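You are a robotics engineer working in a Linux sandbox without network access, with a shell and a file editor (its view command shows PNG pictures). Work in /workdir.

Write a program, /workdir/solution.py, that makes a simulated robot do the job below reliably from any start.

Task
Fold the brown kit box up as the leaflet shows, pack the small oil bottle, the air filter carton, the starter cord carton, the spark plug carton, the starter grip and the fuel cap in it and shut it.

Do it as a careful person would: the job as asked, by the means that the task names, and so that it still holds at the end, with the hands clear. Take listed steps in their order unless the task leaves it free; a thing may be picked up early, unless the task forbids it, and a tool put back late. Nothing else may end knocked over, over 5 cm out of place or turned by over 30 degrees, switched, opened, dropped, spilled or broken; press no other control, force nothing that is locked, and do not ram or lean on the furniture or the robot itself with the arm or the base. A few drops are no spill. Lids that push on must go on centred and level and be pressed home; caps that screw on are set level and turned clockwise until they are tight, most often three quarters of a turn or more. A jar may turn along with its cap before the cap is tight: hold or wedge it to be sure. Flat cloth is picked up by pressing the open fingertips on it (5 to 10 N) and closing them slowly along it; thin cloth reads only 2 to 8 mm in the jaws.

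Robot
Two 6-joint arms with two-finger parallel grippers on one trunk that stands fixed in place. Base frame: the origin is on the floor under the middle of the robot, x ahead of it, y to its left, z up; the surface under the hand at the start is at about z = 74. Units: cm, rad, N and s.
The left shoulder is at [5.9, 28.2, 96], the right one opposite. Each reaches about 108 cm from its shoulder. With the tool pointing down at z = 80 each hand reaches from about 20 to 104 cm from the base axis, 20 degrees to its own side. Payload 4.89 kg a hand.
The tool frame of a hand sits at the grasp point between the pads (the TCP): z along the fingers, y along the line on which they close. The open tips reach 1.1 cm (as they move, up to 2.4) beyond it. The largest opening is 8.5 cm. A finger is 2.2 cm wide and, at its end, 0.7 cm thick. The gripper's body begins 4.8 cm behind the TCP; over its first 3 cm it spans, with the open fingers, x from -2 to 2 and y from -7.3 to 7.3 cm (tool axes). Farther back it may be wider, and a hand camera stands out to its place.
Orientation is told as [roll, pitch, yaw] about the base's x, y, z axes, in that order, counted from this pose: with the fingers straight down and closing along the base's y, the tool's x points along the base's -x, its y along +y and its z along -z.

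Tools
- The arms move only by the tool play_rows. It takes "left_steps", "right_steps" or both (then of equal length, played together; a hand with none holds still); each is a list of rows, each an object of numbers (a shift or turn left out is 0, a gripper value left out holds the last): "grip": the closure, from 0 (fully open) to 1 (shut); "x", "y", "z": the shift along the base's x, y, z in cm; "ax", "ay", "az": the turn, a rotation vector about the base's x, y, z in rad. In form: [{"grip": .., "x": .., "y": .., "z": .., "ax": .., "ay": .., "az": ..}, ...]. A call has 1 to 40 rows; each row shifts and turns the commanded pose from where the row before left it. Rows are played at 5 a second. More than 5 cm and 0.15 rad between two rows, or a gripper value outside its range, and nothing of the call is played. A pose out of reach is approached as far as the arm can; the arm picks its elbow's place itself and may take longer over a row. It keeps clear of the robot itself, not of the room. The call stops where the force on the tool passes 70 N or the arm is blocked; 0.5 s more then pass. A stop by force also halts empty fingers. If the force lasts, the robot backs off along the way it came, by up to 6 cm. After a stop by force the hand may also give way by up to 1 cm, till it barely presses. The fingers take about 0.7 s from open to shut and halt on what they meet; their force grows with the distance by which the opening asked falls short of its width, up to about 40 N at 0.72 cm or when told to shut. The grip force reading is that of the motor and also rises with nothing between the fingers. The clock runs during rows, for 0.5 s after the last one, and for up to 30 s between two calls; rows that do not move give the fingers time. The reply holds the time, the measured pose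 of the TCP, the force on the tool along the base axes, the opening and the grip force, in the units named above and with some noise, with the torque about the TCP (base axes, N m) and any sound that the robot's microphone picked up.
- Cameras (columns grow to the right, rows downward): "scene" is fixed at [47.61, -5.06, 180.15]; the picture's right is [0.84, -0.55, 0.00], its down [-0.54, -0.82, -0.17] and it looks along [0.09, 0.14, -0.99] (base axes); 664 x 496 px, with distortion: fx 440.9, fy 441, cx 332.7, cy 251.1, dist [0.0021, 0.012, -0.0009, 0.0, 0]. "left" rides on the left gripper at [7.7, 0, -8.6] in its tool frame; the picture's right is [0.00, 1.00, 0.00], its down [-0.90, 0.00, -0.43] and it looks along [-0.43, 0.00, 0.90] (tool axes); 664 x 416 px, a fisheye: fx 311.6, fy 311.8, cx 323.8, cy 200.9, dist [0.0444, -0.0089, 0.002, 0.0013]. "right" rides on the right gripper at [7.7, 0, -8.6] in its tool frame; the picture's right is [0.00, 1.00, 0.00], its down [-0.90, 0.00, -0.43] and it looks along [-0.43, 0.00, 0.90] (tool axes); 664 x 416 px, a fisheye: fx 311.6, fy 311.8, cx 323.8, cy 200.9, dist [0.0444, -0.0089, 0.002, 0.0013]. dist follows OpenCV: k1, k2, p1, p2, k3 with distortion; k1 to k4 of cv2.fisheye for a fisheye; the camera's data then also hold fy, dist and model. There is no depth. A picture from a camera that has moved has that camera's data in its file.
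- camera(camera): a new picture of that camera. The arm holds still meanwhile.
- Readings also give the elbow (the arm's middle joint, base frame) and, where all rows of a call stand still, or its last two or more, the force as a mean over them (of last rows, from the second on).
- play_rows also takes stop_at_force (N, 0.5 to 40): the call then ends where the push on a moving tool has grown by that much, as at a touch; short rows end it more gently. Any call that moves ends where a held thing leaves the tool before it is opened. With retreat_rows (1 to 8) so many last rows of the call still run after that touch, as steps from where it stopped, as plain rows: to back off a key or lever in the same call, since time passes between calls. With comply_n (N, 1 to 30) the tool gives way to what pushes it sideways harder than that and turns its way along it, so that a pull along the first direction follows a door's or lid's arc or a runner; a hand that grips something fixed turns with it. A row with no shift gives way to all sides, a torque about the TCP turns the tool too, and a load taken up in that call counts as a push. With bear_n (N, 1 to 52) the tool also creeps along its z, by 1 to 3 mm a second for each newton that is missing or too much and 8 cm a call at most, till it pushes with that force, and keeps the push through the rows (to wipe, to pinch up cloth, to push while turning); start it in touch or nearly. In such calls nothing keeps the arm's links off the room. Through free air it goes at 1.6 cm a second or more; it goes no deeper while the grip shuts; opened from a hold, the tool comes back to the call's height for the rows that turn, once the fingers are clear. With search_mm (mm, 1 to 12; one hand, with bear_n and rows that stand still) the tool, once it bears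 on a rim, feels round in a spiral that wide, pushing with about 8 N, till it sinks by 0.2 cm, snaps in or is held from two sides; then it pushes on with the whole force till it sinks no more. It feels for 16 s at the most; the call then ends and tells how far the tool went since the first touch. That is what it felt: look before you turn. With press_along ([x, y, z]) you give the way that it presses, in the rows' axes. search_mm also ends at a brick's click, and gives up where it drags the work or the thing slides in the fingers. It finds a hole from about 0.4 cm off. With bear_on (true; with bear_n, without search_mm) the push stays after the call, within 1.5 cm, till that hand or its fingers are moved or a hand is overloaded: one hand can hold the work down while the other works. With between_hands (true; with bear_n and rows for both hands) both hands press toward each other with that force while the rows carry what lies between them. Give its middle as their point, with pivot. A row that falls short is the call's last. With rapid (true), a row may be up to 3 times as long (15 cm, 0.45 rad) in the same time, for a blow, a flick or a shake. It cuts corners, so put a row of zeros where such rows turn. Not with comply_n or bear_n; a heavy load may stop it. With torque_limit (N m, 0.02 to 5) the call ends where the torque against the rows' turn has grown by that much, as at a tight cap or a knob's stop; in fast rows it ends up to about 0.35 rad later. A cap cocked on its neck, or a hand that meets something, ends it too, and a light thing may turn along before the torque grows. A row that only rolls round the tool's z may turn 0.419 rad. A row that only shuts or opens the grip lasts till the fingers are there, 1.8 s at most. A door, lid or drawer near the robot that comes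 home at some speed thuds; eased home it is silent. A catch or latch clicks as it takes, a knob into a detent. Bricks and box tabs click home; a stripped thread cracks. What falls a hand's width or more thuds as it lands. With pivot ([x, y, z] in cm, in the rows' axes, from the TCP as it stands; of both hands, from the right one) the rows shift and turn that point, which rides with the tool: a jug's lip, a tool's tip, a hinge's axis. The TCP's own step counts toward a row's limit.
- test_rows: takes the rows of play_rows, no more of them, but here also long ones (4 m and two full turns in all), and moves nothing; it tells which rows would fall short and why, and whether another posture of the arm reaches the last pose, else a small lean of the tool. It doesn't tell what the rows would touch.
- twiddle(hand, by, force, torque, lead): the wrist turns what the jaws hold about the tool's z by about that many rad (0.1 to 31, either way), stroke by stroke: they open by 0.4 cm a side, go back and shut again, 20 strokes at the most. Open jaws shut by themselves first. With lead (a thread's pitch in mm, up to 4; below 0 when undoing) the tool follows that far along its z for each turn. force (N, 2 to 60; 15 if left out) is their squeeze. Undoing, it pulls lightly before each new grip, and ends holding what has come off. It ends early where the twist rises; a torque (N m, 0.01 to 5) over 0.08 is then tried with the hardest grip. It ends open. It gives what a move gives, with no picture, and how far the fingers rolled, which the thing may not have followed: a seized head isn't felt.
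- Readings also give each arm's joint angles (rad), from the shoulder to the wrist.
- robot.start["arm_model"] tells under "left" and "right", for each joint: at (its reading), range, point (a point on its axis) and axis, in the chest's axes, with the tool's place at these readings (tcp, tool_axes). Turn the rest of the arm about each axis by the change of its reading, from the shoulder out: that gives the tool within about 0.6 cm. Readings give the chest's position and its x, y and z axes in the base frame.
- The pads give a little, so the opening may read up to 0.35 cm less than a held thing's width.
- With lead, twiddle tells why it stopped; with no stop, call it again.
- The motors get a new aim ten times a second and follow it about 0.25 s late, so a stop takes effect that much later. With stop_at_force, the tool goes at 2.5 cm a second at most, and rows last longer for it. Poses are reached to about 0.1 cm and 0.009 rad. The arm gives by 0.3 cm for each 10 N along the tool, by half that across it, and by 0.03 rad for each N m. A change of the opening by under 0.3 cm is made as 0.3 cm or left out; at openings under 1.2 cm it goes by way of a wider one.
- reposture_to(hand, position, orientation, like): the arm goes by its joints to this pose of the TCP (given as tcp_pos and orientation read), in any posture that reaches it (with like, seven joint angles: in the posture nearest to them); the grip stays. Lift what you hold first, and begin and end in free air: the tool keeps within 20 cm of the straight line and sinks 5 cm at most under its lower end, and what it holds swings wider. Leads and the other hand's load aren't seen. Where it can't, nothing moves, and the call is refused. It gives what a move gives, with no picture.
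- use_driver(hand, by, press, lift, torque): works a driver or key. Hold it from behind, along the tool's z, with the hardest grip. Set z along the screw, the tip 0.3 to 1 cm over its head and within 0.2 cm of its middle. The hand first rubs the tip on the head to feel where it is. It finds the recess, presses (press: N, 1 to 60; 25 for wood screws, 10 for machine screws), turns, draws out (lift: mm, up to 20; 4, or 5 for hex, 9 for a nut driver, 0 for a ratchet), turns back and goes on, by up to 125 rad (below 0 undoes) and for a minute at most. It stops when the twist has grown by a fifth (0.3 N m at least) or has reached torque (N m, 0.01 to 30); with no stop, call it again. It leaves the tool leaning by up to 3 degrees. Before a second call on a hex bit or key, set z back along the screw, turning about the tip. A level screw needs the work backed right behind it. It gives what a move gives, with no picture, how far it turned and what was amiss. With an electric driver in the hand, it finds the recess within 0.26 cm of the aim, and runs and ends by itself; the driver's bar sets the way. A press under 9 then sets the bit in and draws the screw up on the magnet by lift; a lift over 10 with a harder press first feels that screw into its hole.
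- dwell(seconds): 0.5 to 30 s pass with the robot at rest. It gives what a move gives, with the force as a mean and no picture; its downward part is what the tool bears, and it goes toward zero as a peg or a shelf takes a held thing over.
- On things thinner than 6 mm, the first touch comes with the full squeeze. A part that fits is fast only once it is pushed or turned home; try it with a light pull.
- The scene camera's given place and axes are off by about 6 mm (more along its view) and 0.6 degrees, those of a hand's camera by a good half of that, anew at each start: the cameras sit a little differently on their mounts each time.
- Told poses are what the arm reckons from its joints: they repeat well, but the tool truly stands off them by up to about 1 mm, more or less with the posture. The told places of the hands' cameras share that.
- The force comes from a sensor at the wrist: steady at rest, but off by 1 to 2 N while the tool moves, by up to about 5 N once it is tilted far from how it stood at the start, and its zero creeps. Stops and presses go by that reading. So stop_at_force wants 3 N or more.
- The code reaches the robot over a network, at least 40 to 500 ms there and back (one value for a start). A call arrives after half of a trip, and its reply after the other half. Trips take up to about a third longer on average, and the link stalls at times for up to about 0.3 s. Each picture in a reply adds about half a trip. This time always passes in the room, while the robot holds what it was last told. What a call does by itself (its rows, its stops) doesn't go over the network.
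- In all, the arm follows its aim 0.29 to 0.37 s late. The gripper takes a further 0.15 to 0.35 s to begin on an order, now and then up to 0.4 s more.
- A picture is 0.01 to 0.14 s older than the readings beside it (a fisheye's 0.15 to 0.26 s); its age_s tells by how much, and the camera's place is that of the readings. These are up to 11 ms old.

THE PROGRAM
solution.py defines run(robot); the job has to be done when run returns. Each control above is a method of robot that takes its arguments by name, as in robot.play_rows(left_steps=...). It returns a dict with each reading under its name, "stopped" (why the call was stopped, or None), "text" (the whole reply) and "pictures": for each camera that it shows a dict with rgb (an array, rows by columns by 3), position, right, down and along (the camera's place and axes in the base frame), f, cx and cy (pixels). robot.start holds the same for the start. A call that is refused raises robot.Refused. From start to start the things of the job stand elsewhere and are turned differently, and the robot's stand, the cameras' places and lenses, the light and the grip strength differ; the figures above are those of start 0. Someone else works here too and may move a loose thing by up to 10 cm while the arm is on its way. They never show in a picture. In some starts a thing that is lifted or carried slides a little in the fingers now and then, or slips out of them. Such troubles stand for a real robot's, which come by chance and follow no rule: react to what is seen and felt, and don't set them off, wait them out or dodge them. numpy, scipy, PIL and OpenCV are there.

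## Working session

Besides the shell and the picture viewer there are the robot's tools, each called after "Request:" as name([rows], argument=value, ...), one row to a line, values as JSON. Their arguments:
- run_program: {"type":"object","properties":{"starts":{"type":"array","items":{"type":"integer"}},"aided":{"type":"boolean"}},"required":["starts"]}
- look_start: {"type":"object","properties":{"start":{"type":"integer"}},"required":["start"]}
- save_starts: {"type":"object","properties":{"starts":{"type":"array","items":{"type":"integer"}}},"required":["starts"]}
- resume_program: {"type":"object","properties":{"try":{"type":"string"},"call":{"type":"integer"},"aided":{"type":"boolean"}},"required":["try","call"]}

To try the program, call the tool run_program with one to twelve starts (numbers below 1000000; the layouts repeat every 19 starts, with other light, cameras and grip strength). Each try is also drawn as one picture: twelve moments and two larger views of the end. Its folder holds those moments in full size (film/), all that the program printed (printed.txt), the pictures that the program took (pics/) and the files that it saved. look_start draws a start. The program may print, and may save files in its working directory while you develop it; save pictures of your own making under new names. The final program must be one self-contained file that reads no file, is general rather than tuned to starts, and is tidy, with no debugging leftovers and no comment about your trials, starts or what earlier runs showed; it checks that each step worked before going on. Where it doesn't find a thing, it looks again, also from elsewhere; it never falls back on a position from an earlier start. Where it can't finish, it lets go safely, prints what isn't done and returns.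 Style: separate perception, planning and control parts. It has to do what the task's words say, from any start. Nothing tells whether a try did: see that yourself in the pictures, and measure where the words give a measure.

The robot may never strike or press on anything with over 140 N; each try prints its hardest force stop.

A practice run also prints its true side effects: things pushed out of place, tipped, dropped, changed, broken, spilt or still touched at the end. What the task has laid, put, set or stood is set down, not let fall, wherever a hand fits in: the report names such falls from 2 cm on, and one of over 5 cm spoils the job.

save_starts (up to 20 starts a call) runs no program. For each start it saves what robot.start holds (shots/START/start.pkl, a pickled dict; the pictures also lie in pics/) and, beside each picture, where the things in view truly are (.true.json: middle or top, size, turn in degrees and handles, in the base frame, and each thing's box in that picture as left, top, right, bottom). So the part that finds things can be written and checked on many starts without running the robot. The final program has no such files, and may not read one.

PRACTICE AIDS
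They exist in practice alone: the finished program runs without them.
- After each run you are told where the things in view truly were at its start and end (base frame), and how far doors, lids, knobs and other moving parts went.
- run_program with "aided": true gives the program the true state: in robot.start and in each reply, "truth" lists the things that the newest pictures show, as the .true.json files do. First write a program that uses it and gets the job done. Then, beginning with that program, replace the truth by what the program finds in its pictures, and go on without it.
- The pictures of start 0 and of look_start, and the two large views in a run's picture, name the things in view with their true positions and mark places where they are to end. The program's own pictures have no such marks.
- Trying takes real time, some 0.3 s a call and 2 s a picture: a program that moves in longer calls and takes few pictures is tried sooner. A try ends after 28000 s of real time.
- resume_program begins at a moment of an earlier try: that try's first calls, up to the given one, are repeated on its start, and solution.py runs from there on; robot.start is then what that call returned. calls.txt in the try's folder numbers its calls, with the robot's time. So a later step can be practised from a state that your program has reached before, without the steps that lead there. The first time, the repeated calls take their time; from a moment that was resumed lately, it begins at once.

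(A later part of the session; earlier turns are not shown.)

```bash
cd /workdir && ls src w runs | head -100 && cat src/a_head.py && cat src/b_see.py
```

```text
runs:
002_start0
003_start1
004_start1
005_start1
006_start1
007_start1
008_start1
009_start1
010_start1
011_start1
012_start1
013_start1
014_start1
015_start1
016_start1
017_start1
018_start1
019_start1
020_start4
021_start4
022_start4
023_start4
024_start4
025_start4
026_start3
026_start4
027_start23
027_start4
028_start4
029_start4
030_start4
031_start4
032_start4
033_start4
034_start4
035_start4
036_start4
037_start4
038_start4
039_start0
039_start10
039_start12
039_start15
039_start16
039_start17
039_start2
039_start3
039_start5
039_start6
039_start7
039_start9

src:
a_head.py
b_see.py
b_see2.py
c_plan.py
d_control.py
dev.py

w:
cam.py
data.py
devlib.py
e1.py
e2.py
e3.py
e4.py
e5.py
e6.py
e7.py
f1.py
f2.py
f3.py
f4.py
f5.py
fake.py
g1.py
g2.py
g3.py
h1.py
kin.py
leaf007.png
leaf009.png
leaf011.png
leaf013.png
leaf016.png
lg.sh
lib1.py
m1.png
m2.png
mk.sh
mont.py
off.py
p1.py
p2.py
p3.py
r.png
rect.py
"""Fold the brown kit box, pack the six parts in it and shut it.

Lengths are in cm, forces in N, angles in degrees unless a name says otherwise.
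The box frame has u across the box (toward the robot), v from the front wall
toward the lid and w up from the table.
"""
import re
from dataclasses import dataclass
from typing import Optional

import cv2
import numpy as np
from scipy import ndimage
from scipy.optimize import least_squares
from scipy.spatial.transform import Rotation

# ----------------------------------------------------------------------------
# Geometry
# ----------------------------------------------------------------------------

HANDS = ('left', 'right')
U, V, W = np.eye(3)
TABLE_Z = 74.0
TOOL_DOWN = np.diag([-1.0, 1.0, -1.0])
MAX_GAP = 8.5
FINGER_WIDTH, FINGER_THICK = 2.2, 0.7

CARD = 0.3
HALF_WIDTH, HALF_DEPTH, WALL = 10.65, 8.15, 5.1
EAR_V, EAR = 7.85, 5.7
WALL_TOP, INNER_WALL = 0.7, 4.95
LID_V, LID_HALF, LID = HALF_DEPTH + WALL, 10.2, 15.3
FLAP_V, FLAP, WING = LID_V + LID, 4.2, 4.2


class Trouble(Exception):
    """A step did not work out."""


def sind(angle):
    return np.sin(np.radians(angle))


def cosd(angle):
    return np.cos(np.radians(angle))


def turn(axis, angle):
    return Rotation.from_rotvec(np.asarray(axis, float) * np.radians(angle)).as_matrix()


def wrap(angle, period=360.0):
    return (angle + period / 2) % period - period / 2


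def pose(position, rotation):
    matrix = np.eye(4)
    matrix[:3, :3], matrix[:3, 3] = rotation, position
    return matrix


def shifted(matrix, shift):
    return pose(matrix[:3, 3] + shift, matrix[:3, :3])


def difference(first, second):
    """The shift and the rotation vector (rad) from one pose to another."""
    return np.r_[second[:3, 3] - first[:3, 3], Rotation.from_matrix(second[:3, :3] @ first[:3, :3].T).as_rotvec()]


def between(first, second, part):
    step = difference(first, second) * part
    return pose(first[:3, 3] + step[:3], Rotation.from_rotvec(step[3:]).as_matrix() @ first[:3, :3])


def tip_reach(gap):
    """How far the fingertips stand beyond the TCP at this opening."""
    return np.sqrt(5.75 ** 2 - (gap / 2 - 0.55) ** 2) - 3.3


@dataclass(frozen=True)
class BoxFrame:
    """Where the box lies. `heading` is the direction from its front wall to its lid."""
    x: float
    y: float
    heading: float

    @property
    def side(self):
        """+1 with the lid on the robot's right, -1 (a mirrored frame) with it on its left."""
        return 1.0 if sind(self.heading) < 0 else -1.0

    @property
    def axes(self):
        v = np.array([cosd(self.heading), sind(self.heading), 0.0])
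        return np.column_stack([self.side * np.cross(v, W), v, W])

    @property
    def front_hand(self):
        return 'left' if self.side > 0 else 'right'

    @property
    def lid_hand(self):
        return 'right' if self.side > 0 else 'left'

    def points(self, local):
        return np.asarray(local, float) @ self.axes.T + [self.x, self.y, TABLE_Z]

    def local(self, points):
        return (np.asarray(points, float) - [self.x, self.y, TABLE_Z]) @ self.axes

    def tool_pose(self, local):
        return pose(self.points(local[:3, 3]), self.axes @ local[:3, :3] * [1, self.side, 1])

    def local_pose(self, matrix):
        return pose(self.local(matrix[:3, 3]), self.axes.T @ matrix[:3, :3] * [1, self.side, 1])


@dataclass(frozen=True)
class Way:
    """A waypoint: the tool's pose, the speed to it (cm/s), a new opening, and a rest there (s)."""
    pose: np.ndarray
    speed: float = 22.0
    gap: Optional[float] = None
    rest: float = 0.0


# ----------------------------------------------------------------------------
# Perception: views, the table and the box
# ----------------------------------------------------------------------------

class Camera:
    """What has been learnt about a hand's camera."""

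    def __init__(self):
        self.mount = np.zeros(6)    # shift (cm) and turn (rad) from its told place, in its own axes
        self.tint = np.zeros(3)     # the bare table's log colour in its pictures, with a mean of zero


class View:
    """A picture from a hand's camera, taken with open jaws."""
    CLEAR_OF_JAWS = np.array([[1.2, -0.8], [1.2, 0.31], [0.59, 0.29], [0.43, 0.09], [0.30, 0.09], [0.26, 0.29], [0.33, 0.50]])

    def __init__(self, picture, camera):
        self.camera = camera
        self.told_place = np.array(picture['position'], float)
        self.told_axes = np.array([picture['right'], picture['down'], picture['along']], float).T
        self.focal, self.centre = np.array([picture['f'], picture['fy']]), np.array([picture['cx'], picture['cy']])
        self.distortion = np.array(picture['dist'][:4], float)
        self.rgb = np.asarray(picture['rgb'], np.float32)
        soft = cv2.GaussianBlur(self.rgb, (0, 0), 0.8) + 8
        self.warmth = np.log(soft[..., 0] / soft[..., 2])
        self.usable = self._usable()

    def _usable(self):
        outline = np.vstack([self.CLEAR_OF_JAWS, self.CLEAR_OF_JAWS[::-1] * [-1, 1]]) * self.focal + self.centre
        mask = cv2.fillPoly(np.zeros(self.warmth.shape, np.float32), [outline.astype(np.int32)], 1.0)
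        rows, columns = np.indices(mask.shape)
        mask[np.hypot(columns - self.centre[0], rows - self.centre[1]) > 1.05 * self.focal[0]] = 0
        return mask

    @property
    def place(self):
        return self.told_place + self.told_axes @ self.camera.mount[:3]

    def pixels(self, points, mount=None):
        mount = self.camera.mount if mount is None else mount
        seen = ((points - self.told_place) @ self.told_axes - mount[:3]) @ Rotation.from_rotvec(mount[3:]).as_matrix()
        off_axis = np.hypot(seen[..., 0], seen[..., 1]) + 1e-9
        angle = np.minimum(np.arctan2(off_axis, seen[..., 2]), 1.5)
        radius = angle * np.polyval(np.r_[self.distortion[::-1], 1.0], angle ** 2)
        return seen[..., :2] * (radius / off_axis)[..., None] * self.focal + self.centre

    def sample(self, image, points):
        """The image's values at a 2-D array of points, and which of them are in sight."""
        where = self.pixels(points).astype(np.float32)
        values = cv2.remap(image, where, None, cv2.INTER_LINEAR, borderMode=cv2.BORDER_REPLICATE)
        return values, cv2.remap(self.usable, where, None, cv2.INTER_LINEAR) > 0.99


def level_grid(low, high, step, height):
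    """Points on a level plane; x grows along the columns and y along the rows."""
    x, y = np.meshgrid(np.arange(low[0], high[0], step), np.arange(low[1], high[1], step))
    return np.dstack([x, y, np.full(x.shape, TABLE_Z + height)])


def find_table_edge(views):
    """The x at which the table begins: there the grey floor gives way to its warmer top."""
    grid = level_grid((20, -50), (75, 50), 0.25, 0.0)
    rises = []
    for view in views:
        warmth, seen = view.sample(view.warmth, grid)
        warmth = cv2.blur(warmth, (5, 9))
        rise = np.roll(warmth, -6, 1) - np.roll(warmth, 6, 1)
        rises.append(np.where(ndimage.minimum_filter(seen, 17, mode='constant'), rise, np.nan)[::8])
    rises = np.vstack(rises)
    known = np.isfinite(rises).sum(0) >= 20
    profile = np.nanpercentile(rises[:, known], 40, axis=0)
    if profile.max() < 0.04:
        return None
    columns = grid[0, known, 0]
    near = (abs(columns - columns[profile.argmax()]) < 2.5) & (profile > profile.max() / 2)
    return float(np.average(columns[near], weights=profile[near]))


def learn_tint(camera, views, table_edge, frame):
    """Takes the table's colour from the strips before and behind the flat blank."""
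    grid = level_grid((table_edge + 3, -50), (table_edge + 35, 50), 1.0, 0.0)
    along = frame.local(grid)[..., 1]
    samples = [view.sample(view.rgb, grid) for view in views if view.camera is camera]
    colours = np.log(np.vstack([rgb[seen & ((along < -21) | (along > 35))] for rgb, seen in samples]) + 6)
    camera.tint = np.median(colours - colours.mean(1, keepdims=True), axis=0)


class Outline:
    """Outer edges of the box, given for u > 0 from the front to the lid, with the card on their inner side."""
    SPACING = 0.8

    def __init__(self, edges, height):
        points, normals = [], []
        for start, end in np.array(edges, float):
            length = np.linalg.norm(end - start)
            count = max(1, int(length / self.SPACING))
            points += [start + (end - start) * (k + 0.5) / count for k in range(count)]
            normals += [np.array([end[1] - start[1], start[0] - end[0]]) / length] * count
        self.height = height
        self.points, self.normals = (np.c_[np.vstack([half, np.array(half) * [-1, 1]]), np.zeros(2 * len(half))]
                                     for half in (points, normals))

    def seen_from(self, view, frame):
        """Points of the silhouette in the box frame: the foot of a face that looks at the camera, else its top."""
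        facing = np.sum((frame.local(view.place) - self.points) * self.normals, axis=1) > 0
        return self.points + np.outer(np.where(facing, 0.0, self.height), W)


FRONT_EDGES = [((0, -18.8), (3.7, -18.8)), ((7.9, -18.8), (9.6, -18.8)), ((10.08, -18.3), (10.3, -14.8))]
SIDE_EDGES = [((11.6, -13.7), (14.1, -13.7)), ((15.55, -11.2), (15.55, -8.4)), ((15.75, -7.4), (15.75, 7.4)),
              ((15.55, 8.4), (15.55, 11.2)), ((14.1, 13.7), (12.3, 13.7))]
LID_EDGES = [((14.45, 19.1), (14.45, 25.8)), ((14.0, 26.4), (10.9, 27.6)), ((9.5, 29.35), (8.65, 32.3)), ((8.1, 32.8), (0, 32.8))]
WALL_EDGES = [((0, -8.3), (9.8, -8.3)), ((10.8, -7.2), (10.8, 7.2))]
BLANK = Outline(FRONT_EDGES + SIDE_EDGES + LID_EDGES, CARD)
FLAT_LID = Outline(LID_EDGES, CARD)
TRAY = Outline(WALL_EDGES, WALL + CARD / 2)
SHUT_BOX = Outline(WALL_EDGES + [((9.8, 8.3), (0, 8.3))], WALL + CARD / 2)


def search_box(views, outline, low, high, headings):
    """The rough place between two corners at which the outline best parts card from table."""
    step, reach = 0.5, 36.0
    grid = level_grid(np.subtract(low, reach), np.add(high, reach), step, outline.height)
    total, weight = np.zeros(grid.shape[:2], np.float32), np.full(grid.shape[:2], 0.5, np.float32)
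    for view in views:
        warmth, seen = view.sample(view.warmth, grid)
        seen = seen.astype(np.float32)
        around = cv2.GaussianBlur(warmth * seen, (0, 0), 5) / (cv2.GaussianBlur(seen, (0, 0), 5) + 1e-6)
        total += np.clip(warmth - around, -0.08, 0.08) * seen
        weight += seen
    best = (-np.inf, None)
    for angle in headings:
        kernel = np.zeros((int(2 * reach / step) + 1,) * 2, np.float32)
        for offset in (-1.2, -0.6, 0.6, 1.2):
            spots = BoxFrame(reach, reach, angle).points(outline.points + offset * outline.normals) / step
            np.add.at(kernel, tuple(np.round(spots[:, 1::-1]).astype(int).T), -np.sign(offset))
        _, score, _, (column, row) = cv2.minMaxLoc(cv2.matchTemplate(total / weight, kernel, cv2.TM_CCORR))
        if score > best[0]:
            best = (score, BoxFrame(low[0] + column * step, low[1] + row * step, angle))
    return best[1]


def edge_offsets(view, frame, outline, span):
    """How far outside each outline point the card ends (nan where it doesn't within `span`), and which are in sight."""
    points, step = outline.seen_from(view, frame), 0.04
    across = np.arange(-span - 0.6, span + 0.601, step)
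    along = np.cross(W, outline.normals)
    profile, in_sight = 0.0, True
    for shift in (-0.3, -0.1, 0.1, 0.3):
        line = (points + shift * along)[:, None] + across[:, None] * outline.normals[:, None]
        warmth, seen = view.sample(view.warmth, frame.points(line))
        profile, in_sight = profile + warmth / 4, in_sight & seen.all(1)
    margin, rows = int(0.6 / step), np.arange(len(points))
    fall = -ndimage.gaussian_filter1d(profile, 0.15 / step, axis=1, order=1)
    peak = fall[:, margin:-margin].argmax(1) + margin
    level = ndimage.uniform_filter1d(profile, 7, axis=1)
    drop = level[rows, peak - 11] - level[rows, peak + 11]
    found = in_sight & (drop > 0.09) & (peak > margin) & (peak < len(across) - margin - 1)
    return np.where(found, across[peak], np.nan), in_sight


@dataclass
class Sighting:
    """Views in which the box lay at one place."""
    views: list
    outlines: tuple
    frame: BoxFrame


def fit_box(sightings, calibrate=False):
    """Sharpens the sightings' frames on the card's edges; `calibrate` also corrects the cameras' mounts."""
    cameras = list(dict.fromkeys(view.camera for sighting in sightings for view in sighting.views)) if calibrate else []
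    spread = np.tile([0.35, 0.35, 0.35, 0.007, 0.007, 0.007], len(cameras))
    for span in (1.6, 0.8, 0.45, 0.35):
        edges = [(index, view, _edge_lines(view, sighting.frame, outline, span))
                 for index, sighting in enumerate(sightings) for view in sighting.views for outline in sighting.outlines]
        start = np.array([(sighting.frame.x, sighting.frame.y, sighting.frame.heading) for sighting in sightings]).ravel()

        def misfit(values):
            frames = [BoxFrame(*row) for row in values[:start.size].reshape(-1, 3)]
            trial = dict(zip(cameras, values[start.size:].reshape(-1, 6)))
            errors = [np.sum((view.pixels(frames[index].points(points), trial.get(view.camera)) - found) * normals, axis=1)
                      for index, view, (points, found, normals) in edges]
            return np.concatenate(errors + [0.05 * (values[:start.size] - start), values[start.size:] / spread])

        values = least_squares(misfit, np.concatenate([start] + [camera.mount for camera in cameras]), x_scale=np.r_[np.ones(start.size), spread],
                               loss='soft_l1' if span > 1 else 'cauchy', f_scale=max(1.0, 2 * span), max_nfev=25).x
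        for sighting, row in zip(sightings, values[:start.size].reshape(-1, 3)):
            sighting.frame = BoxFrame(*row)
        for camera, row in zip(cameras, values[start.size:].reshape(-1, 6)):
            camera.mount = row


def _edge_lines(view, frame, outline, span):
    """Outline points whose edge was found, with the edge's place and normal in the picture."""
    offsets = edge_offsets(view, frame, outline, span)[0]
    found = np.isfinite(offsets)
    points, normals = outline.seen_from(view, frame)[found], outline.normals[found]
    edge = points + offsets[found, None] * normals
    where = view.pixels(frame.points(edge))
    along = view.pixels(frame.points(edge + 0.1 * np.cross(W, normals))) - where
    return points, where, along[:, ::-1] * [1, -1] / np.linalg.norm(along, axis=1, keepdims=True)


def support(views, frame, outline, tolerance=0.3):
    """The share of the outline's points in sight at which the card does end."""
    results = [edge_offsets(view, frame, outline, tolerance + 0.1) for view in views]
    found, in_sight = (sum(np.sum(flags) for flags in column) for column in zip(*((np.isfinite(o), s) for o, s in results)))
    return found / max(in_sight, 0.4 * len(outline.points))
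```

```bash
cd /workdir && cat src/b_see2.py && cat w/p2.py && cat w/data.py && cat w/p3.py
```

```text
# ----------------------------------------------------------------------------
# Perception: the parts
# ----------------------------------------------------------------------------

def block(left, right, near, far):
    return np.array([(left, near), (right, near), (right, far), (left, far)], float)


def disc(radius):
    angles = np.arange(0, 360, 20)
    return radius * np.c_[cosd(angles), sind(angles)]


@dataclass(frozen=True, eq=False)
class Part:
    """A part as it lies on the table.

    `patches` are the convex pieces that show its colour, each with its lowest
    and highest level. The jaws take it across its width, `grasp` from its middle.
    """
    name: str
    length: float
    width: float
    height: float
    colour: str
    patches: tuple
    grasp: float = 0.0

    @property
    def round(self):
        return self.length == self.width


def carton(name, length, width, height, colour):
    return Part(name, length, width, height, colour, ((block(-length / 2, length / 2, -width / 2, width / 2), 0.0, height),))


BOTTLE = Part('oil bottle', 8.0, 3.6, 2.1, 'dark', ((block(-3.35, 1.45, -1.35, 1.35), 2.1, 2.1), (block(2.7, 4.0, -0.8, 0.8), 0.6, 1.6)), -0.7)
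FILTER = carton('air filter carton', 5.8, 4.2, 2.0, 'blue')
CORD = carton('starter cord carton', 6.6, 3.0, 2.0, 'green')
PLUG = carton('spark plug carton', 8.0, 2.2, 2.2, 'yellow')
GRIP = Part('starter grip', 6.2, 3.0, 1.8, 'dark', ((block(-3.1, 3.1, 0.3, 1.45), 0.2, 1.6), (block(-0.8, 0.8, -1.45, 0.3), 0.2, 1.6)))
CAP = Part('fuel cap', 4.1, 4.1, 2.1, 'red', ((disc(2.03), 0.0, 1.6),))
PARTS = (BOTTLE, FILTER, CORD, PLUG, GRIP, CAP)


@dataclass(frozen=True)
class Found:
    """Where a part was seen, and how well its shape matched (0 to 1)."""
    x: float
    y: float
    heading: float
    match: float

    @property
    def xy(self):
        return np.array([self.x, self.y])


def colour_mask(levels, seen, colour):
    """Which pixels have a colour; `levels` are log colours in which the table is grey."""
    red, green, blue = np.moveaxis(levels, -1, 0)
    masks = {'blue': (blue - red > 0.36) & (blue - green > 0.12),
             'green': (green - red > 0.14) & (2 * green - red - blue > 0.16),
             'yellow': (green - blue > 0.4) & (red - green < 0.42 * (green - blue)) & (red > green - 0.1),
             'red': (red - green > 0.55) & (red - blue > 0.45)}
    if colour != 'dark':
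        return masks[colour] & seen
    brightest = levels.max(-1)
    return (brightest < np.median(brightest[seen]) - 0.55) & (red - blue < 0.4) & (blue - red < 0.75) & (green - red < 0.45) & seen


def filled(mask, smallest, largest):
    """The mask's blobs of a likely size, each grown to its convex hull."""
    hulls = [cv2.convexHull(contour) for contour in cv2.findContours(mask, cv2.RETR_EXTERNAL, cv2.CHAIN_APPROX_SIMPLE)[0]]
    result = np.zeros_like(mask)
    for hull in hulls:
        if smallest < cv2.contourArea(hull) < largest:
            cv2.fillConvexPoly(result, hull, 1)
    return result


class PartMatcher:
    """Matches a part's shape to the blobs of its colour in one view."""

    def __init__(self, view, part, low, high, step, floor=0.0):
        self.part, self.low, self.step = part, np.array(low, float), step
        self.eye, self.floor = view.place - TABLE_Z * W, floor
        rgb, seen = view.sample(view.rgb, level_grid(low, high, step, floor + part.height))
        levels = np.log(cv2.GaussianBlur(rgb, (0, 0), 0.1 / step) + 6) - view.camera.tint
        mask = (colour_mask(levels, seen, part.colour) if seen.any() else seen).astype(np.uint8)
        mask = cv2.morphologyEx(mask, cv2.MORPH_OPEN, self._brush(0.1))
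        self.mask = cv2.morphologyEx(mask, cv2.MORPH_CLOSE, self._brush(0.35 if part.colour == 'dark' else 0.6))
        if part is not GRIP:
            self.mask = filled(self.mask, 0.8 / step ** 2, 90 / step ** 2)

    def _brush(self, radius):
        return cv2.getStructuringElement(cv2.MORPH_ELLIPSE, (2 * int(round(radius / self.step)) + 1,) * 2)

    def matches(self):
        area = sum(cv2.contourArea(np.float32(corners)) for corners, _, _ in self.part.patches) / self.step ** 2
        _, _, stats, middles = cv2.connectedComponentsWithStats(self.mask)
        return [self._settle(self.low + middle * self.step)
                for middle, size in zip(middles[1:], stats[1:, cv2.CC_STAT_AREA]) if 0.45 * area < size < 2.6 * area]

    def _settle(self, middle):
        own_middle = np.average([corners.mean(0) for corners, _, _ in self.part.patches], axis=0,
                                weights=[cv2.contourArea(np.float32(corners)) for corners, _, _ in self.part.patches])
        starts = [np.r_[middle - turn(W, angle)[:2, :2] @ own_middle, angle] for angle in range(0, 1 if self.part.round else 360, 12)]
        place = max(starts, key=self._overlap)
        best = self._overlap(place)
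        moves = np.vstack([np.diag([1, 1, 14.0]), -np.diag([1, 1, 14.0])])
        for size in (0.5, 0.25, 0.12, 0.06):
            while True:
                score, index = max((self._overlap(place + size * move), index) for index, move in enumerate(moves))
                if score <= best + 1e-4:
                    break
                best, place = score, place + size * moves[index]
        return Found(*place, best)

    def _overlap(self, place):
        """Shared over joint area of the part's silhouette and the mask round it."""
        reach = int(6.0 / self.step)
        corner = np.round((place[:2] - self.low) / self.step).astype(int) - reach
        if corner.min() < 0 or (corner + 2 * reach > self.mask.shape[::-1]).any():
            return 0.0
        shape = np.zeros((8 * reach, 8 * reach), np.uint8)
        for corners, bottom, top in self.part.patches:
            placed = corners @ turn(W, place[2])[:2, :2].T + place[:2] - self.eye[:2]
            drop = self.eye[2] - self.floor
            spots = np.vstack([self.eye[:2] + placed * (drop - self.part.height) / (drop - level) for level in (bottom, top)])
            cells = ((spots - self.low) / self.step - corner) * 4 + 1.5
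            cv2.fillConvexPoly(shape, cv2.convexHull(np.round(cells * 8).astype(np.int32)), 255, shift=3)
        shape = cv2.resize(shape, (2 * reach, 2 * reach), interpolation=cv2.INTER_AREA) / 255.0
        size = 2 * int(0.9 / self.step) + 1
        window = np.s_[corner[1]:corner[1] + 2 * reach, corner[0]:corner[0] + 2 * reach]
        mask = self.mask[window] * cv2.dilate((shape > 0).astype(np.uint8), np.ones((size, size), np.uint8))
        return float(np.minimum(shape, mask).sum() / np.maximum(shape, mask).sum())


def part_matches(view, part, low, high, step, floor):
    """Fair matches of a part in a view, but for blobs that the starter grip, of the same colour, explains better."""
    low, high = np.subtract(low, 6.5), np.add(high, 6.5)
    matches = [found for found in PartMatcher(view, part, low, high, step, floor).matches() if found.match > 0.6]
    if part.colour == 'dark' and matches:
        rivals = PartMatcher(view, BOTTLE if part is GRIP else GRIP, low, high, step, floor).matches()
        matches = [found for found in matches
                   if not any(rival.match > found.match and np.linalg.norm(rival.xy - found.xy) < 2.5 for rival in rivals)]
    return matches


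def find_part(views, part, low, high, step, floor=0.0):
    """The best supported match of a part between two corners, or None."""
    matches = [found for view in views for found in part_matches(view, part, low, high, step, floor)]

    def backing(found):
        return sum((other.match - 0.55) ** 2 for other in matches if np.linalg.norm(other.xy - found.xy) < 2.0) + 0.01 * found.match

    return max(matches, key=backing, default=None)
import sys,time; sys.path.insert(0,'w')
from p1 import *
exec(open('src/b_see2.py').read())
def tn(p): return 'small oil bottle' if p is BOTTLE else p.name
def e2(f,t,p): return 'none' if f is None else '%.1f,%.1f,%d/%.2f'%(f.x-t['centre'][0],f.y-t['centre'][1],0 if p.round else wrap(f.heading-t['yaw'],180 if len(p.patches)==1 else 360),f.match)
for i in IDS:
    S=shots(i); M={h:Camera() for h in HANDS}; Vs=[View(s['pic'],M[s['hand']]) for s in S]
    e=find_table_edge(Vs[:6]); f=search_box(Vs[:6],BLANK,(40,-30),(95,30),range(0,360,3))
    a=Sighting(Vs[:6],(BLANK,),f); fit_box([a],True); [learn_tint(c,Vs[:6],e,a.frame) for c in M.values()]; t0=time.time(); o=f'{i:2d} '; o2='   '; o3='   '
    for p in PARTS:
        t=S[5]['truth'][tn(p)]; o+='%-22s'%e2(find_part(Vs[:6],p,(e,-62),(e+65,62),.16),t,p)
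        ms=[m for v in Vs[:6] for m in part_matches(v,p,(e,-62),(e+65,62),.16,0)]; good=[m.match for m in ms if np.linalg.norm(m.xy-t['centre'][:2])<2]; bad=[m.match for m in ms if np.linalg.norm(m.xy-t['centre'][:2])>=2]
        o3+='%-22s'%(' '.join('%d'%(g*100) for g in good)+' |%d'%(100*max(bad,default=0)))
    t1=time.time()
    for p in PARTS:
        k=[k for k,s in enumerate(S) if s['tag']==tn(p)][0]; t=S[k]['truth'][tn(p)]; c=np.array(t['centre'][:2]); o2+='%-22s'%e2(find_part([Vs[k]],p,c-11,c+11,.08),t,p)
    print(o,'%.1f %.1f'%((t1-t0)/2,time.time()-t1)); print(o3); print(o2)
import pickle,glob,numpy as np,cv2,sys
sys.path.insert(0,'/workdir/w')
from cam import Cam
def shots(i,run='039'): return pickle.load(open(f'/workdir/runs/{run}_start{i}/shots.pkl','rb'))
IDS=[0,2,3,5,6,7,9,10,12,15,16,17]
def grid(ims,n,f='w/r.png',s=1):
    ims=[cv2.resize(i,None,fx=s,fy=s,interpolation=cv2.INTER_AREA) for i in ims]
    while len(ims)%n: ims.append(ims[0]*0)
    cv2.imwrite(f,np.vstack([np.hstack(ims[k:k+n]) for k in range(0,len(ims),n)])[:,:,::-1])
import sys,time; sys.path.insert(0,'w')
from p1 import *
exec(open('src/b_see2.py').read())
def tn(p): return 'small oil bottle' if p is BOTTLE else p.name
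ims=[]
for i in (2,3,6,7,12,17):
    S=shots(i); M={h:Camera() for h in HANDS}; Vs=[View(s['pic'],M[s['hand']]) for s in S[:6]]
    a=[];b=[]
    for p in PARTS[:4]:
        c=np.array(S[5]['truth'][tn(p)]['centre'][:2]); ks=[0,2,4] if c[1]>0 else [1,3,5]
        for k in ks:
            m=PartMatcher(Vs[k],p,c-20,c+20,.16); rgb,seen=Vs[k].sample(Vs[k].rgb,level_grid(c-20,c+20,.16,p.height))
            sl=np.s_[90:160,90:160]
            a.append((rgb*(.5+.5*seen[...,None]))[sl].astype(np.uint8)); b.append(np.dstack([m.mask[sl]*255]*3))
    ims+=a+b
grid(ims,12,s=1.4)
```

```bash
cd /workdir && cat src/c_plan.py && cat src/d_control.py && cat src/dev.py
```

```text
# ----------------------------------------------------------------------------
# Planning: waypoints in the box frame
# ----------------------------------------------------------------------------

RUB_GAP, RUB_PRESS = 7.0, 0.55


def heading(angle):
    return np.array([cosd(angle), sind(angle), 0.0])


def hand_down(camera, lean=0.0, toward=0.0):
    """Fingers down and the camera at the heading `camera`, then leant toward another heading."""
    x = heading(camera)
    upright = np.column_stack([x, np.cross(-W, x), -W])
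    return turn(np.cross(W, heading(toward)), lean) @ upright


def blend(first, second, part):
    return Rotation.from_rotvec(Rotation.from_matrix(second @ first.T).as_rotvec() * part).as_matrix() @ first


def half_span(rotation, direction, gap=0.0):
    """How far the fingertips spread from their middle in a direction."""
    x, y, _ = np.abs(direction @ rotation)
    return x * FINGER_WIDTH / 2 + y * (gap / 2 + FINGER_THICK)


def tips_at(point, rotation, gap=0.0):
    """The pose that has the fingertips' middle over a point and their lowest corner at its height."""
    middle = np.asarray(point, float) + W * half_span(rotation, W, gap)
    return pose(middle - rotation[:, 2] * tip_reach(gap), rotation)


@dataclass(frozen=True)
class Panel:
    """A panel that hinges at `crease` (on the table) and lies along `out` while it is flat."""
    crease: np.ndarray
    out: np.ndarray
    length: float

    def finger(self, rotation, outward, height):
        """Shut fingers with their leading face this far out from the crease."""
        return tips_at(self.crease + self.out * (outward + half_span(rotation, self.out)) + W * height, rotation)

    def pad(self, camera, outward, height):
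        """Open jaws across the panel, the outer finger's pad this far out and the other clear of the card."""
        rotation = hand_down(camera, 4.0, np.degrees(np.arctan2(self.out[1], self.out[0])))
        return tips_at(self.crease + self.out * (outward - RUB_GAP / 2) + W * height, rotation, RUB_GAP)

    def approach(self, camera):
        """Comes down to the table beside the flat panel and closes in on its edge."""
        beside = self.pad(camera, self.length + 0.9, -0.1)
        return [Way(above(beside, 4), gap=RUB_GAP), Way(beside, 10), Way(self.pad(camera, self.length - 0.2, -0.1), 4)]

    def rub_up(self, start, end):
        """The arc from `start` along which the pad, pressed toward the crease, takes the edge up by friction."""
        radius = self.length - RUB_PRESS
        return [Way(shifted(start, radius * (self.out * (cosd(angle) - 1) + W * sind(angle))), 2.0 if angle < 45 else 3.5)
                for angle in range(8, end + 1, 8)]

    def push_at(self, rotation, angle, overlap, press=0.0):
        """The pose that holds the panel at an angle, with the fingers reaching below its edge."""
        reach = self.length if angle <= 90 else self.length - overlap
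        outward = reach * cosd(angle) + CARD / 2 * sind(angle) - press
        height = CARD / 2 * (1 - cosd(angle)) + reach * sind(angle) - (overlap if angle <= 90 else 0)
        return self.finger(rotation, outward, max(height, 0.0))

    def push_over(self, rotation, end, start=16.0):
        """Takes a panel that stands a little open already on to the angle `end`."""
        ways = [Way(self.push_at(rotation, start, 1.1, -1.0), 10)]
        for angle in np.linspace(start, end, int((end - start) / 11) + 2):
            ways.append(Way(self.push_at(rotation, angle, 1.1, np.interp(angle, [29, 75], [0.35, 0.0])), 7))
        return ways

    def ease_off(self, rotation, start, end):
        return [Way(self.push_at(rotation, angle, 1.1), 10) for angle in np.linspace(start, end, 5)[1:]]


def side_panel(su, v):
    return Panel(np.array([su * HALF_WIDTH, v, 0.0]), su * U, WALL)


def above(matrix, height):
    """The same pose with the TCP at this height."""
    return shifted(matrix, W * (height - matrix[2, 3]))


def plan_hold(point, rotation, press=0.9):
    """Bears down on the card with shut fingers."""
    touch = tips_at(np.r_[point, CARD], rotation)
    return [Way(above(touch, 11), gap=0.0), Way(shifted(touch, W * 0.6)), Way(shifted(touch, -W * press), 5)]


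def plan_ear(su, sv, pinch=1.7):
    """Sweeps an ear round with one finger and pinches it toward its side, so that it sets square."""
    rotation, gap, radius, height = hand_down(90 * sv), 5.0, 3.0, 2.8

    def jaws(outward, along, width):
        return tips_at([su * (HALF_WIDTH + outward), sv * (EAR_V + along), height], rotation, width)

    def sweeping(angle):
        return jaws(0.2 + gap / 2 + FINGER_THICK * cosd(angle) - radius * sind(angle), radius * cosd(angle) + FINGER_WIDTH / 2, gap)

    start = shifted(sweeping(0), su * U * 4.0)
    ways = [Way(above(start, 10), gap=gap), Way(start)]
    ways += [Way(sweeping(angle), 9) for angle in (0, 25, 50, 75, 90)]
    ways += [Way(jaws(-0.3, -0.1, gap), 7), Way(jaws(-1.6, -0.4, gap), 7)]
    ways += [Way(jaws(-1.0, -1.3, 3.2), 5, gap=3.2), Way(jaws(0.35 - pinch / 2, -2.3, pinch), 3, gap=pinch, rest=1.4)]
    ways += [Way(above(ways[-1].pose, 10), 12)]
    return ways


def slope(angle):
    """The direction of a front panel that stands at this angle to its flat place."""
    return -V * cosd(angle) + W * sind(angle)


def wall_top(angle):
    return np.array([0.0, -HALF_DEPTH, CARD / 2]) + WALL * slope(angle)


def forking(wall, bend, depth, gap):
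    """The jaws round the inner wall, their tips `depth` from the front wall's top."""
    tips = wall_top(wall) + depth * slope(wall + bend)
    rotation = hand_down(0, 90 - wall - bend, -90)
    return pose(tips - rotation[:, 2] * tip_reach(gap), rotation)


def rolling(wall, bend, lean, gap, radius=3.6):
    """The inner finger's tip on the inner wall, which is bent from the front wall by `bend`."""
    rotation = hand_down(0, lean, -90)
    along, normal = slope(wall + bend), slope(wall + bend - 90)
    contact = wall_top(wall) + WALL_TOP * slope(wall + min(bend, 90)) + (radius - WALL_TOP) * along + CARD / 2 * normal
    inward = -rotation[:, 1]
    corner = gap / 2 + (FINGER_THICK if inward @ normal < 0 else 0)
    return pose(contact - inward * corner - rotation[:, 2] * tip_reach(gap), rotation)


def rising(angle):
    """The direction of a back panel that is turned by this angle from its flat place."""
    return V * cosd(angle) + W * sind(angle)


def lid_hinge(wall):
    return np.array([0.0, HALF_DEPTH, CARD / 2]) + WALL * rising(wall)


def pinching(wall, lid, flap, depth, gap):
    """The jaws round the flap, their tips `depth` from its crease."""
    tips = lid_hinge(wall) + LID * rising(wall + lid) + depth * rising(wall + lid + flap)
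    rotation = hand_down(0, 90 - wall - lid - flap, 90)
    return pose(tips - rotation[:, 2] * tip_reach(gap), rotation)


def touching(contact, normal, rotation, gap=0.0):
    """The fingertip that is nearer to the box's front, or both shut ones, on a face with this normal."""
    across = rotation[:, 1]
    if gap:
        corner = gap / 2 + (FINGER_THICK if across @ normal < 0 else 0)
    else:
        corner = -FINGER_THICK * np.sign(across @ normal)
    return pose(contact - across * corner - rotation[:, 2] * tip_reach(gap), rotation)


def closing(wall, lid, radius, lean, gap):
    """One fingertip on the lid's outer face, `radius` from its hinge."""
    normal = rising(wall + lid - 90)
    contact = lid_hinge(wall) + radius * rising(wall + lid) + CARD / 2 * normal
    return touching(contact, normal, hand_down(0, lean, 90), gap)


def straddling(lid, gap=8.3):
    """One fingertip on the lid and the other behind the back wall."""
    lean = np.interp(lid, [50, 64, 90], [45, 38, 18])
    return closing(90, lid, (gap * cosd(lean) - 0.15) / sind(lid), lean, gap)


def tucking(lid, flap, overlap):
    """The side of the shut fingers on the flap's edge, their tips `overlap` beyond it."""
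    rotation = hand_down(0, 22, -90)
    edge = lid_hinge(90) + LID * rising(90 + lid) + FLAP * rising(90 + lid + flap) + CARD / 2 * rising(lid + flap)
    return pose(edge + rotation[:, 1] * FINGER_THICK + rotation[:, 2] * (overlap - tip_reach(0)), rotation)

# ----------------------------------------------------------------------------
# Control
# ----------------------------------------------------------------------------

class Arms:
    """Turns waypoints into rows and keeps track of the readings and the commanded poses."""
    ROW_TIME, ROW_TURN, CALL_ROWS, GIVE = 0.2, 0.14, 40, 0.015

    def __init__(self, robot):
        self.robot = robot
        self.readings = dict(robot.start)
        self.aim = {hand: self.measured(hand) for hand in HANDS}
        self.adrift = set(HANDS)

    def measured(self, hand):
        rotation = Rotation.from_euler('xyz', self.readings[hand + '_orientation']).as_matrix()
        return pose(self.readings[hand + '_tcp_pos'], rotation @ TOOL_DOWN)

    def force(self, hand):
        return np.array(self.readings[hand + '_contact_force'])

    def gap(self, hand):
        return self.readings[hand + '_finger_gap']

    def picture(self, camera):
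        return self.robot.camera(camera=camera)['pictures'][camera]

    def _samples(self, hand, ways):
        """One pose and opening (or None) for each row."""
        samples, last = [], self.aim[hand]
        for way in ways:
            step = difference(last, way.pose)
            count = int(np.ceil(max(np.linalg.norm(step[:3]) / (way.speed * self.ROW_TIME),
                                    np.linalg.norm(step[3:]) / self.ROW_TURN, 1e-3)))
            samples += [(between(last, way.pose, (k + 1) / count), None if k else way.gap) for k in range(count)]
            samples += [(way.pose, None)] * int(round(way.rest / self.ROW_TIME))
            last = way.pose
        return samples

    def _rows(self, hand, samples):
        rows, last = [], self.aim[hand]
        for target, gap in samples:
            rows.append(dict(zip(('x', 'y', 'z', 'ax', 'ay', 'az'), difference(last, target).tolist())))
            if gap is not None:
                rows[-1]['grip'] = float(np.clip(1 - gap / MAX_GAP, 0, 1))
            last = target
        return rows

    def follow(self, paths, carrying=False, **options):
        """Plays the hands' waypoints together. Tells whether an asked-for force stop came."""
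        samples = {hand: self._samples(hand, ways) for hand, ways in paths.items()}
        total = max(map(len, samples.values()))
        for line in samples.values():
            line += [(line[-1][0], None)] * (total - len(line))
        done = 0
        while done < total:
            batch = {hand: line[done:done + self.CALL_ROWS] for hand, line in samples.items()}
            reply = self.robot.play_rows(**{hand + '_steps': self._rows(hand, batch[hand]) for hand in batch}, **options)
            self.readings.update(reply)
            stop = reply['stopped'] or next((line for line in reply['text'].splitlines() if 'out of reach' in line), None)
            if stop is None:
                self.aim.update({hand: batch[hand][-1][0] for hand in batch})
                done += self.CALL_ROWS
                continue
            self.aim.update({hand: self.measured(hand) for hand in paths})
            if 'stop_at_force' in options and 'as was asked' in stop:
                return True
            if carrying or 'left the tool' not in stop:
                raise Trouble(stop)
            done += int(re.search(r'row (\d+)', stop).group(1))
            samples = {hand: self._rejoined(hand, line, done) for hand, line in samples.items()}
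            total = max(map(len, samples.values()))
            for line in samples.values():
                line += [(line[-1][0], None)] * (total - len(line))
            done = 0
        for hand in paths:
            if 'bear_n' in options:
                self.adrift.add(hand)
                self.aim[hand] = shifted(self.measured(hand), -self.GIVE * self.force(hand))
            elif hand in self.adrift and np.linalg.norm(self.force(hand)) < 2.0:
                self.adrift.remove(hand)
                self.aim[hand] = self.measured(hand)
        return False

    def _rejoined(self, hand, line, done):
        """What is left of a path after a harmless stop, from where the hand stands."""
        gaps = [gap for _, gap in line[:done] if gap is not None]
        return self._samples(hand, [Way(line[done - 1][0], gap=gaps[-1] if gaps else None)]) + line[done:]


# ---------------------------------------------------------------- development only
np.set_printoptions(precision=2, suppress=True, linewidth=200)
LOG = open('log.txt', 'w')
def log(*a):
    LOG.write(' '.join(map(str, a)) + '\n'); LOG.flush()
import os
log(os.getcwd())
class Spy:
    """Wraps the robot, logs every call and keeps the truth."""
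    def __init__(s, robot):
        s.r = robot; s.start = robot.start; s.Refused = robot.Refused; s.n = 0; s.truth = {}; s.frame = None; s.last = {}; s.tag = ''; s.always = (); s.note(robot.start)
    def note(s, r):
        s.fresh = {t['name'].replace('brown kit box ', ''): t for t in r.get('truth', [])}; s.truth.update(s.fresh)
    def true_frame(s):
        b = s.truth['brown kit box']; return BoxFrame(b['centre'][0], b['centre'][1], b['yaw'] + 90)
    def angles(s):
        now = {(''.join(w[0] for w in n.split()) if ' ' in n else n): round(t['now']) for n, t in s.fresh.items() if 'now' in t}
        b = s.fresh.get('brown kit box')
        if b: now['box'] = (b['centre'][0], b['centre'][1], b['centre'][2], b['yaw'], b['tilt'])
        o = ' '.join(f'{k}={v}' for k, v in now.items() if s.last.get(k, 0) != v or k in s.always); s.last.update(now); return o
    def __getattr__(s, name):
        def call(**kw):
            r = getattr(s.r, name)(**kw); s.n += 1; s.lastr = r
            if name == 'test_rows': return r
            s.note(r); o = f'#{s.n} {s.tag}'; s.tag = ''
            if name == 'camera': o += ' shot ' + kw['camera']
            else:
                o += f" {r['t']:.0f}s"
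                for h in HANDS:
                    if h + '_steps' in kw or name == 'dwell':
                        p, F = np.array(r[h + '_tcp_pos']), np.array(r[h + '_contact_force'])
                        if s.frame: p, F = s.frame.local(p), F @ s.frame.axes
                        o += f" {h[0].upper()}({p[0]:.1f},{p[1]:.1f},{p[2]:.1f}) F({F[0]:.0f},{F[1]:.0f},{F[2]:.0f}) g{r[h + '_finger_gap']:.1f}/{r.get(h + '_gripper_force', 0):.0f}"
                extra = [l for l in r['text'].split('\n') if l.strip() and not l.startswith(('t:', 'left_', 'right_', 'chest', 'stopped', 'stops so far')) and 'joints allow' not in l]
                if r['stopped'] or extra: o += ' !! ' + (r['stopped'] or '')[:100] + ' / '.join(extra)[:200]
            log(o, s.angles()); return r
        return call
class X:
    def __init__(s, robot):
        s.spy = Spy(robot); s.arms = Arms(s.spy); s.sync()
    def sync(s):
        s.frame = s.spy.frame = s.spy.true_frame(); s.F, s.L = s.frame.front_hand, s.frame.lid_hand
    def go(s, tag='', split=0, **kw):
        paths = {h: kw.pop(k) for k, h in (('F', s.F), ('L', s.L)) if k in kw}
        paths = {h: [Way(s.frame.tool_pose(w.pose), w.speed, w.gap, w.rest) for w in ws] for h, ws in paths.items()}
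        if split:
            for i in range(0, max(map(len, paths.values())), split):
                s.spy.tag = f'{tag}{i}'; s.arms.follow({h: p[i:i + split] for h, p in paths.items()}, **kw)
            return
        s.spy.tag += tag
        return s.arms.follow(paths, **kw)
    def at(s, k): return s.frame.local_pose(s.arms.aim[getattr(s, k)])
    def up(s, k, h=11): return Way(above(s.at(k), h))
    def shot(s, c): return s.arms.picture(getattr(s, c, c))
```

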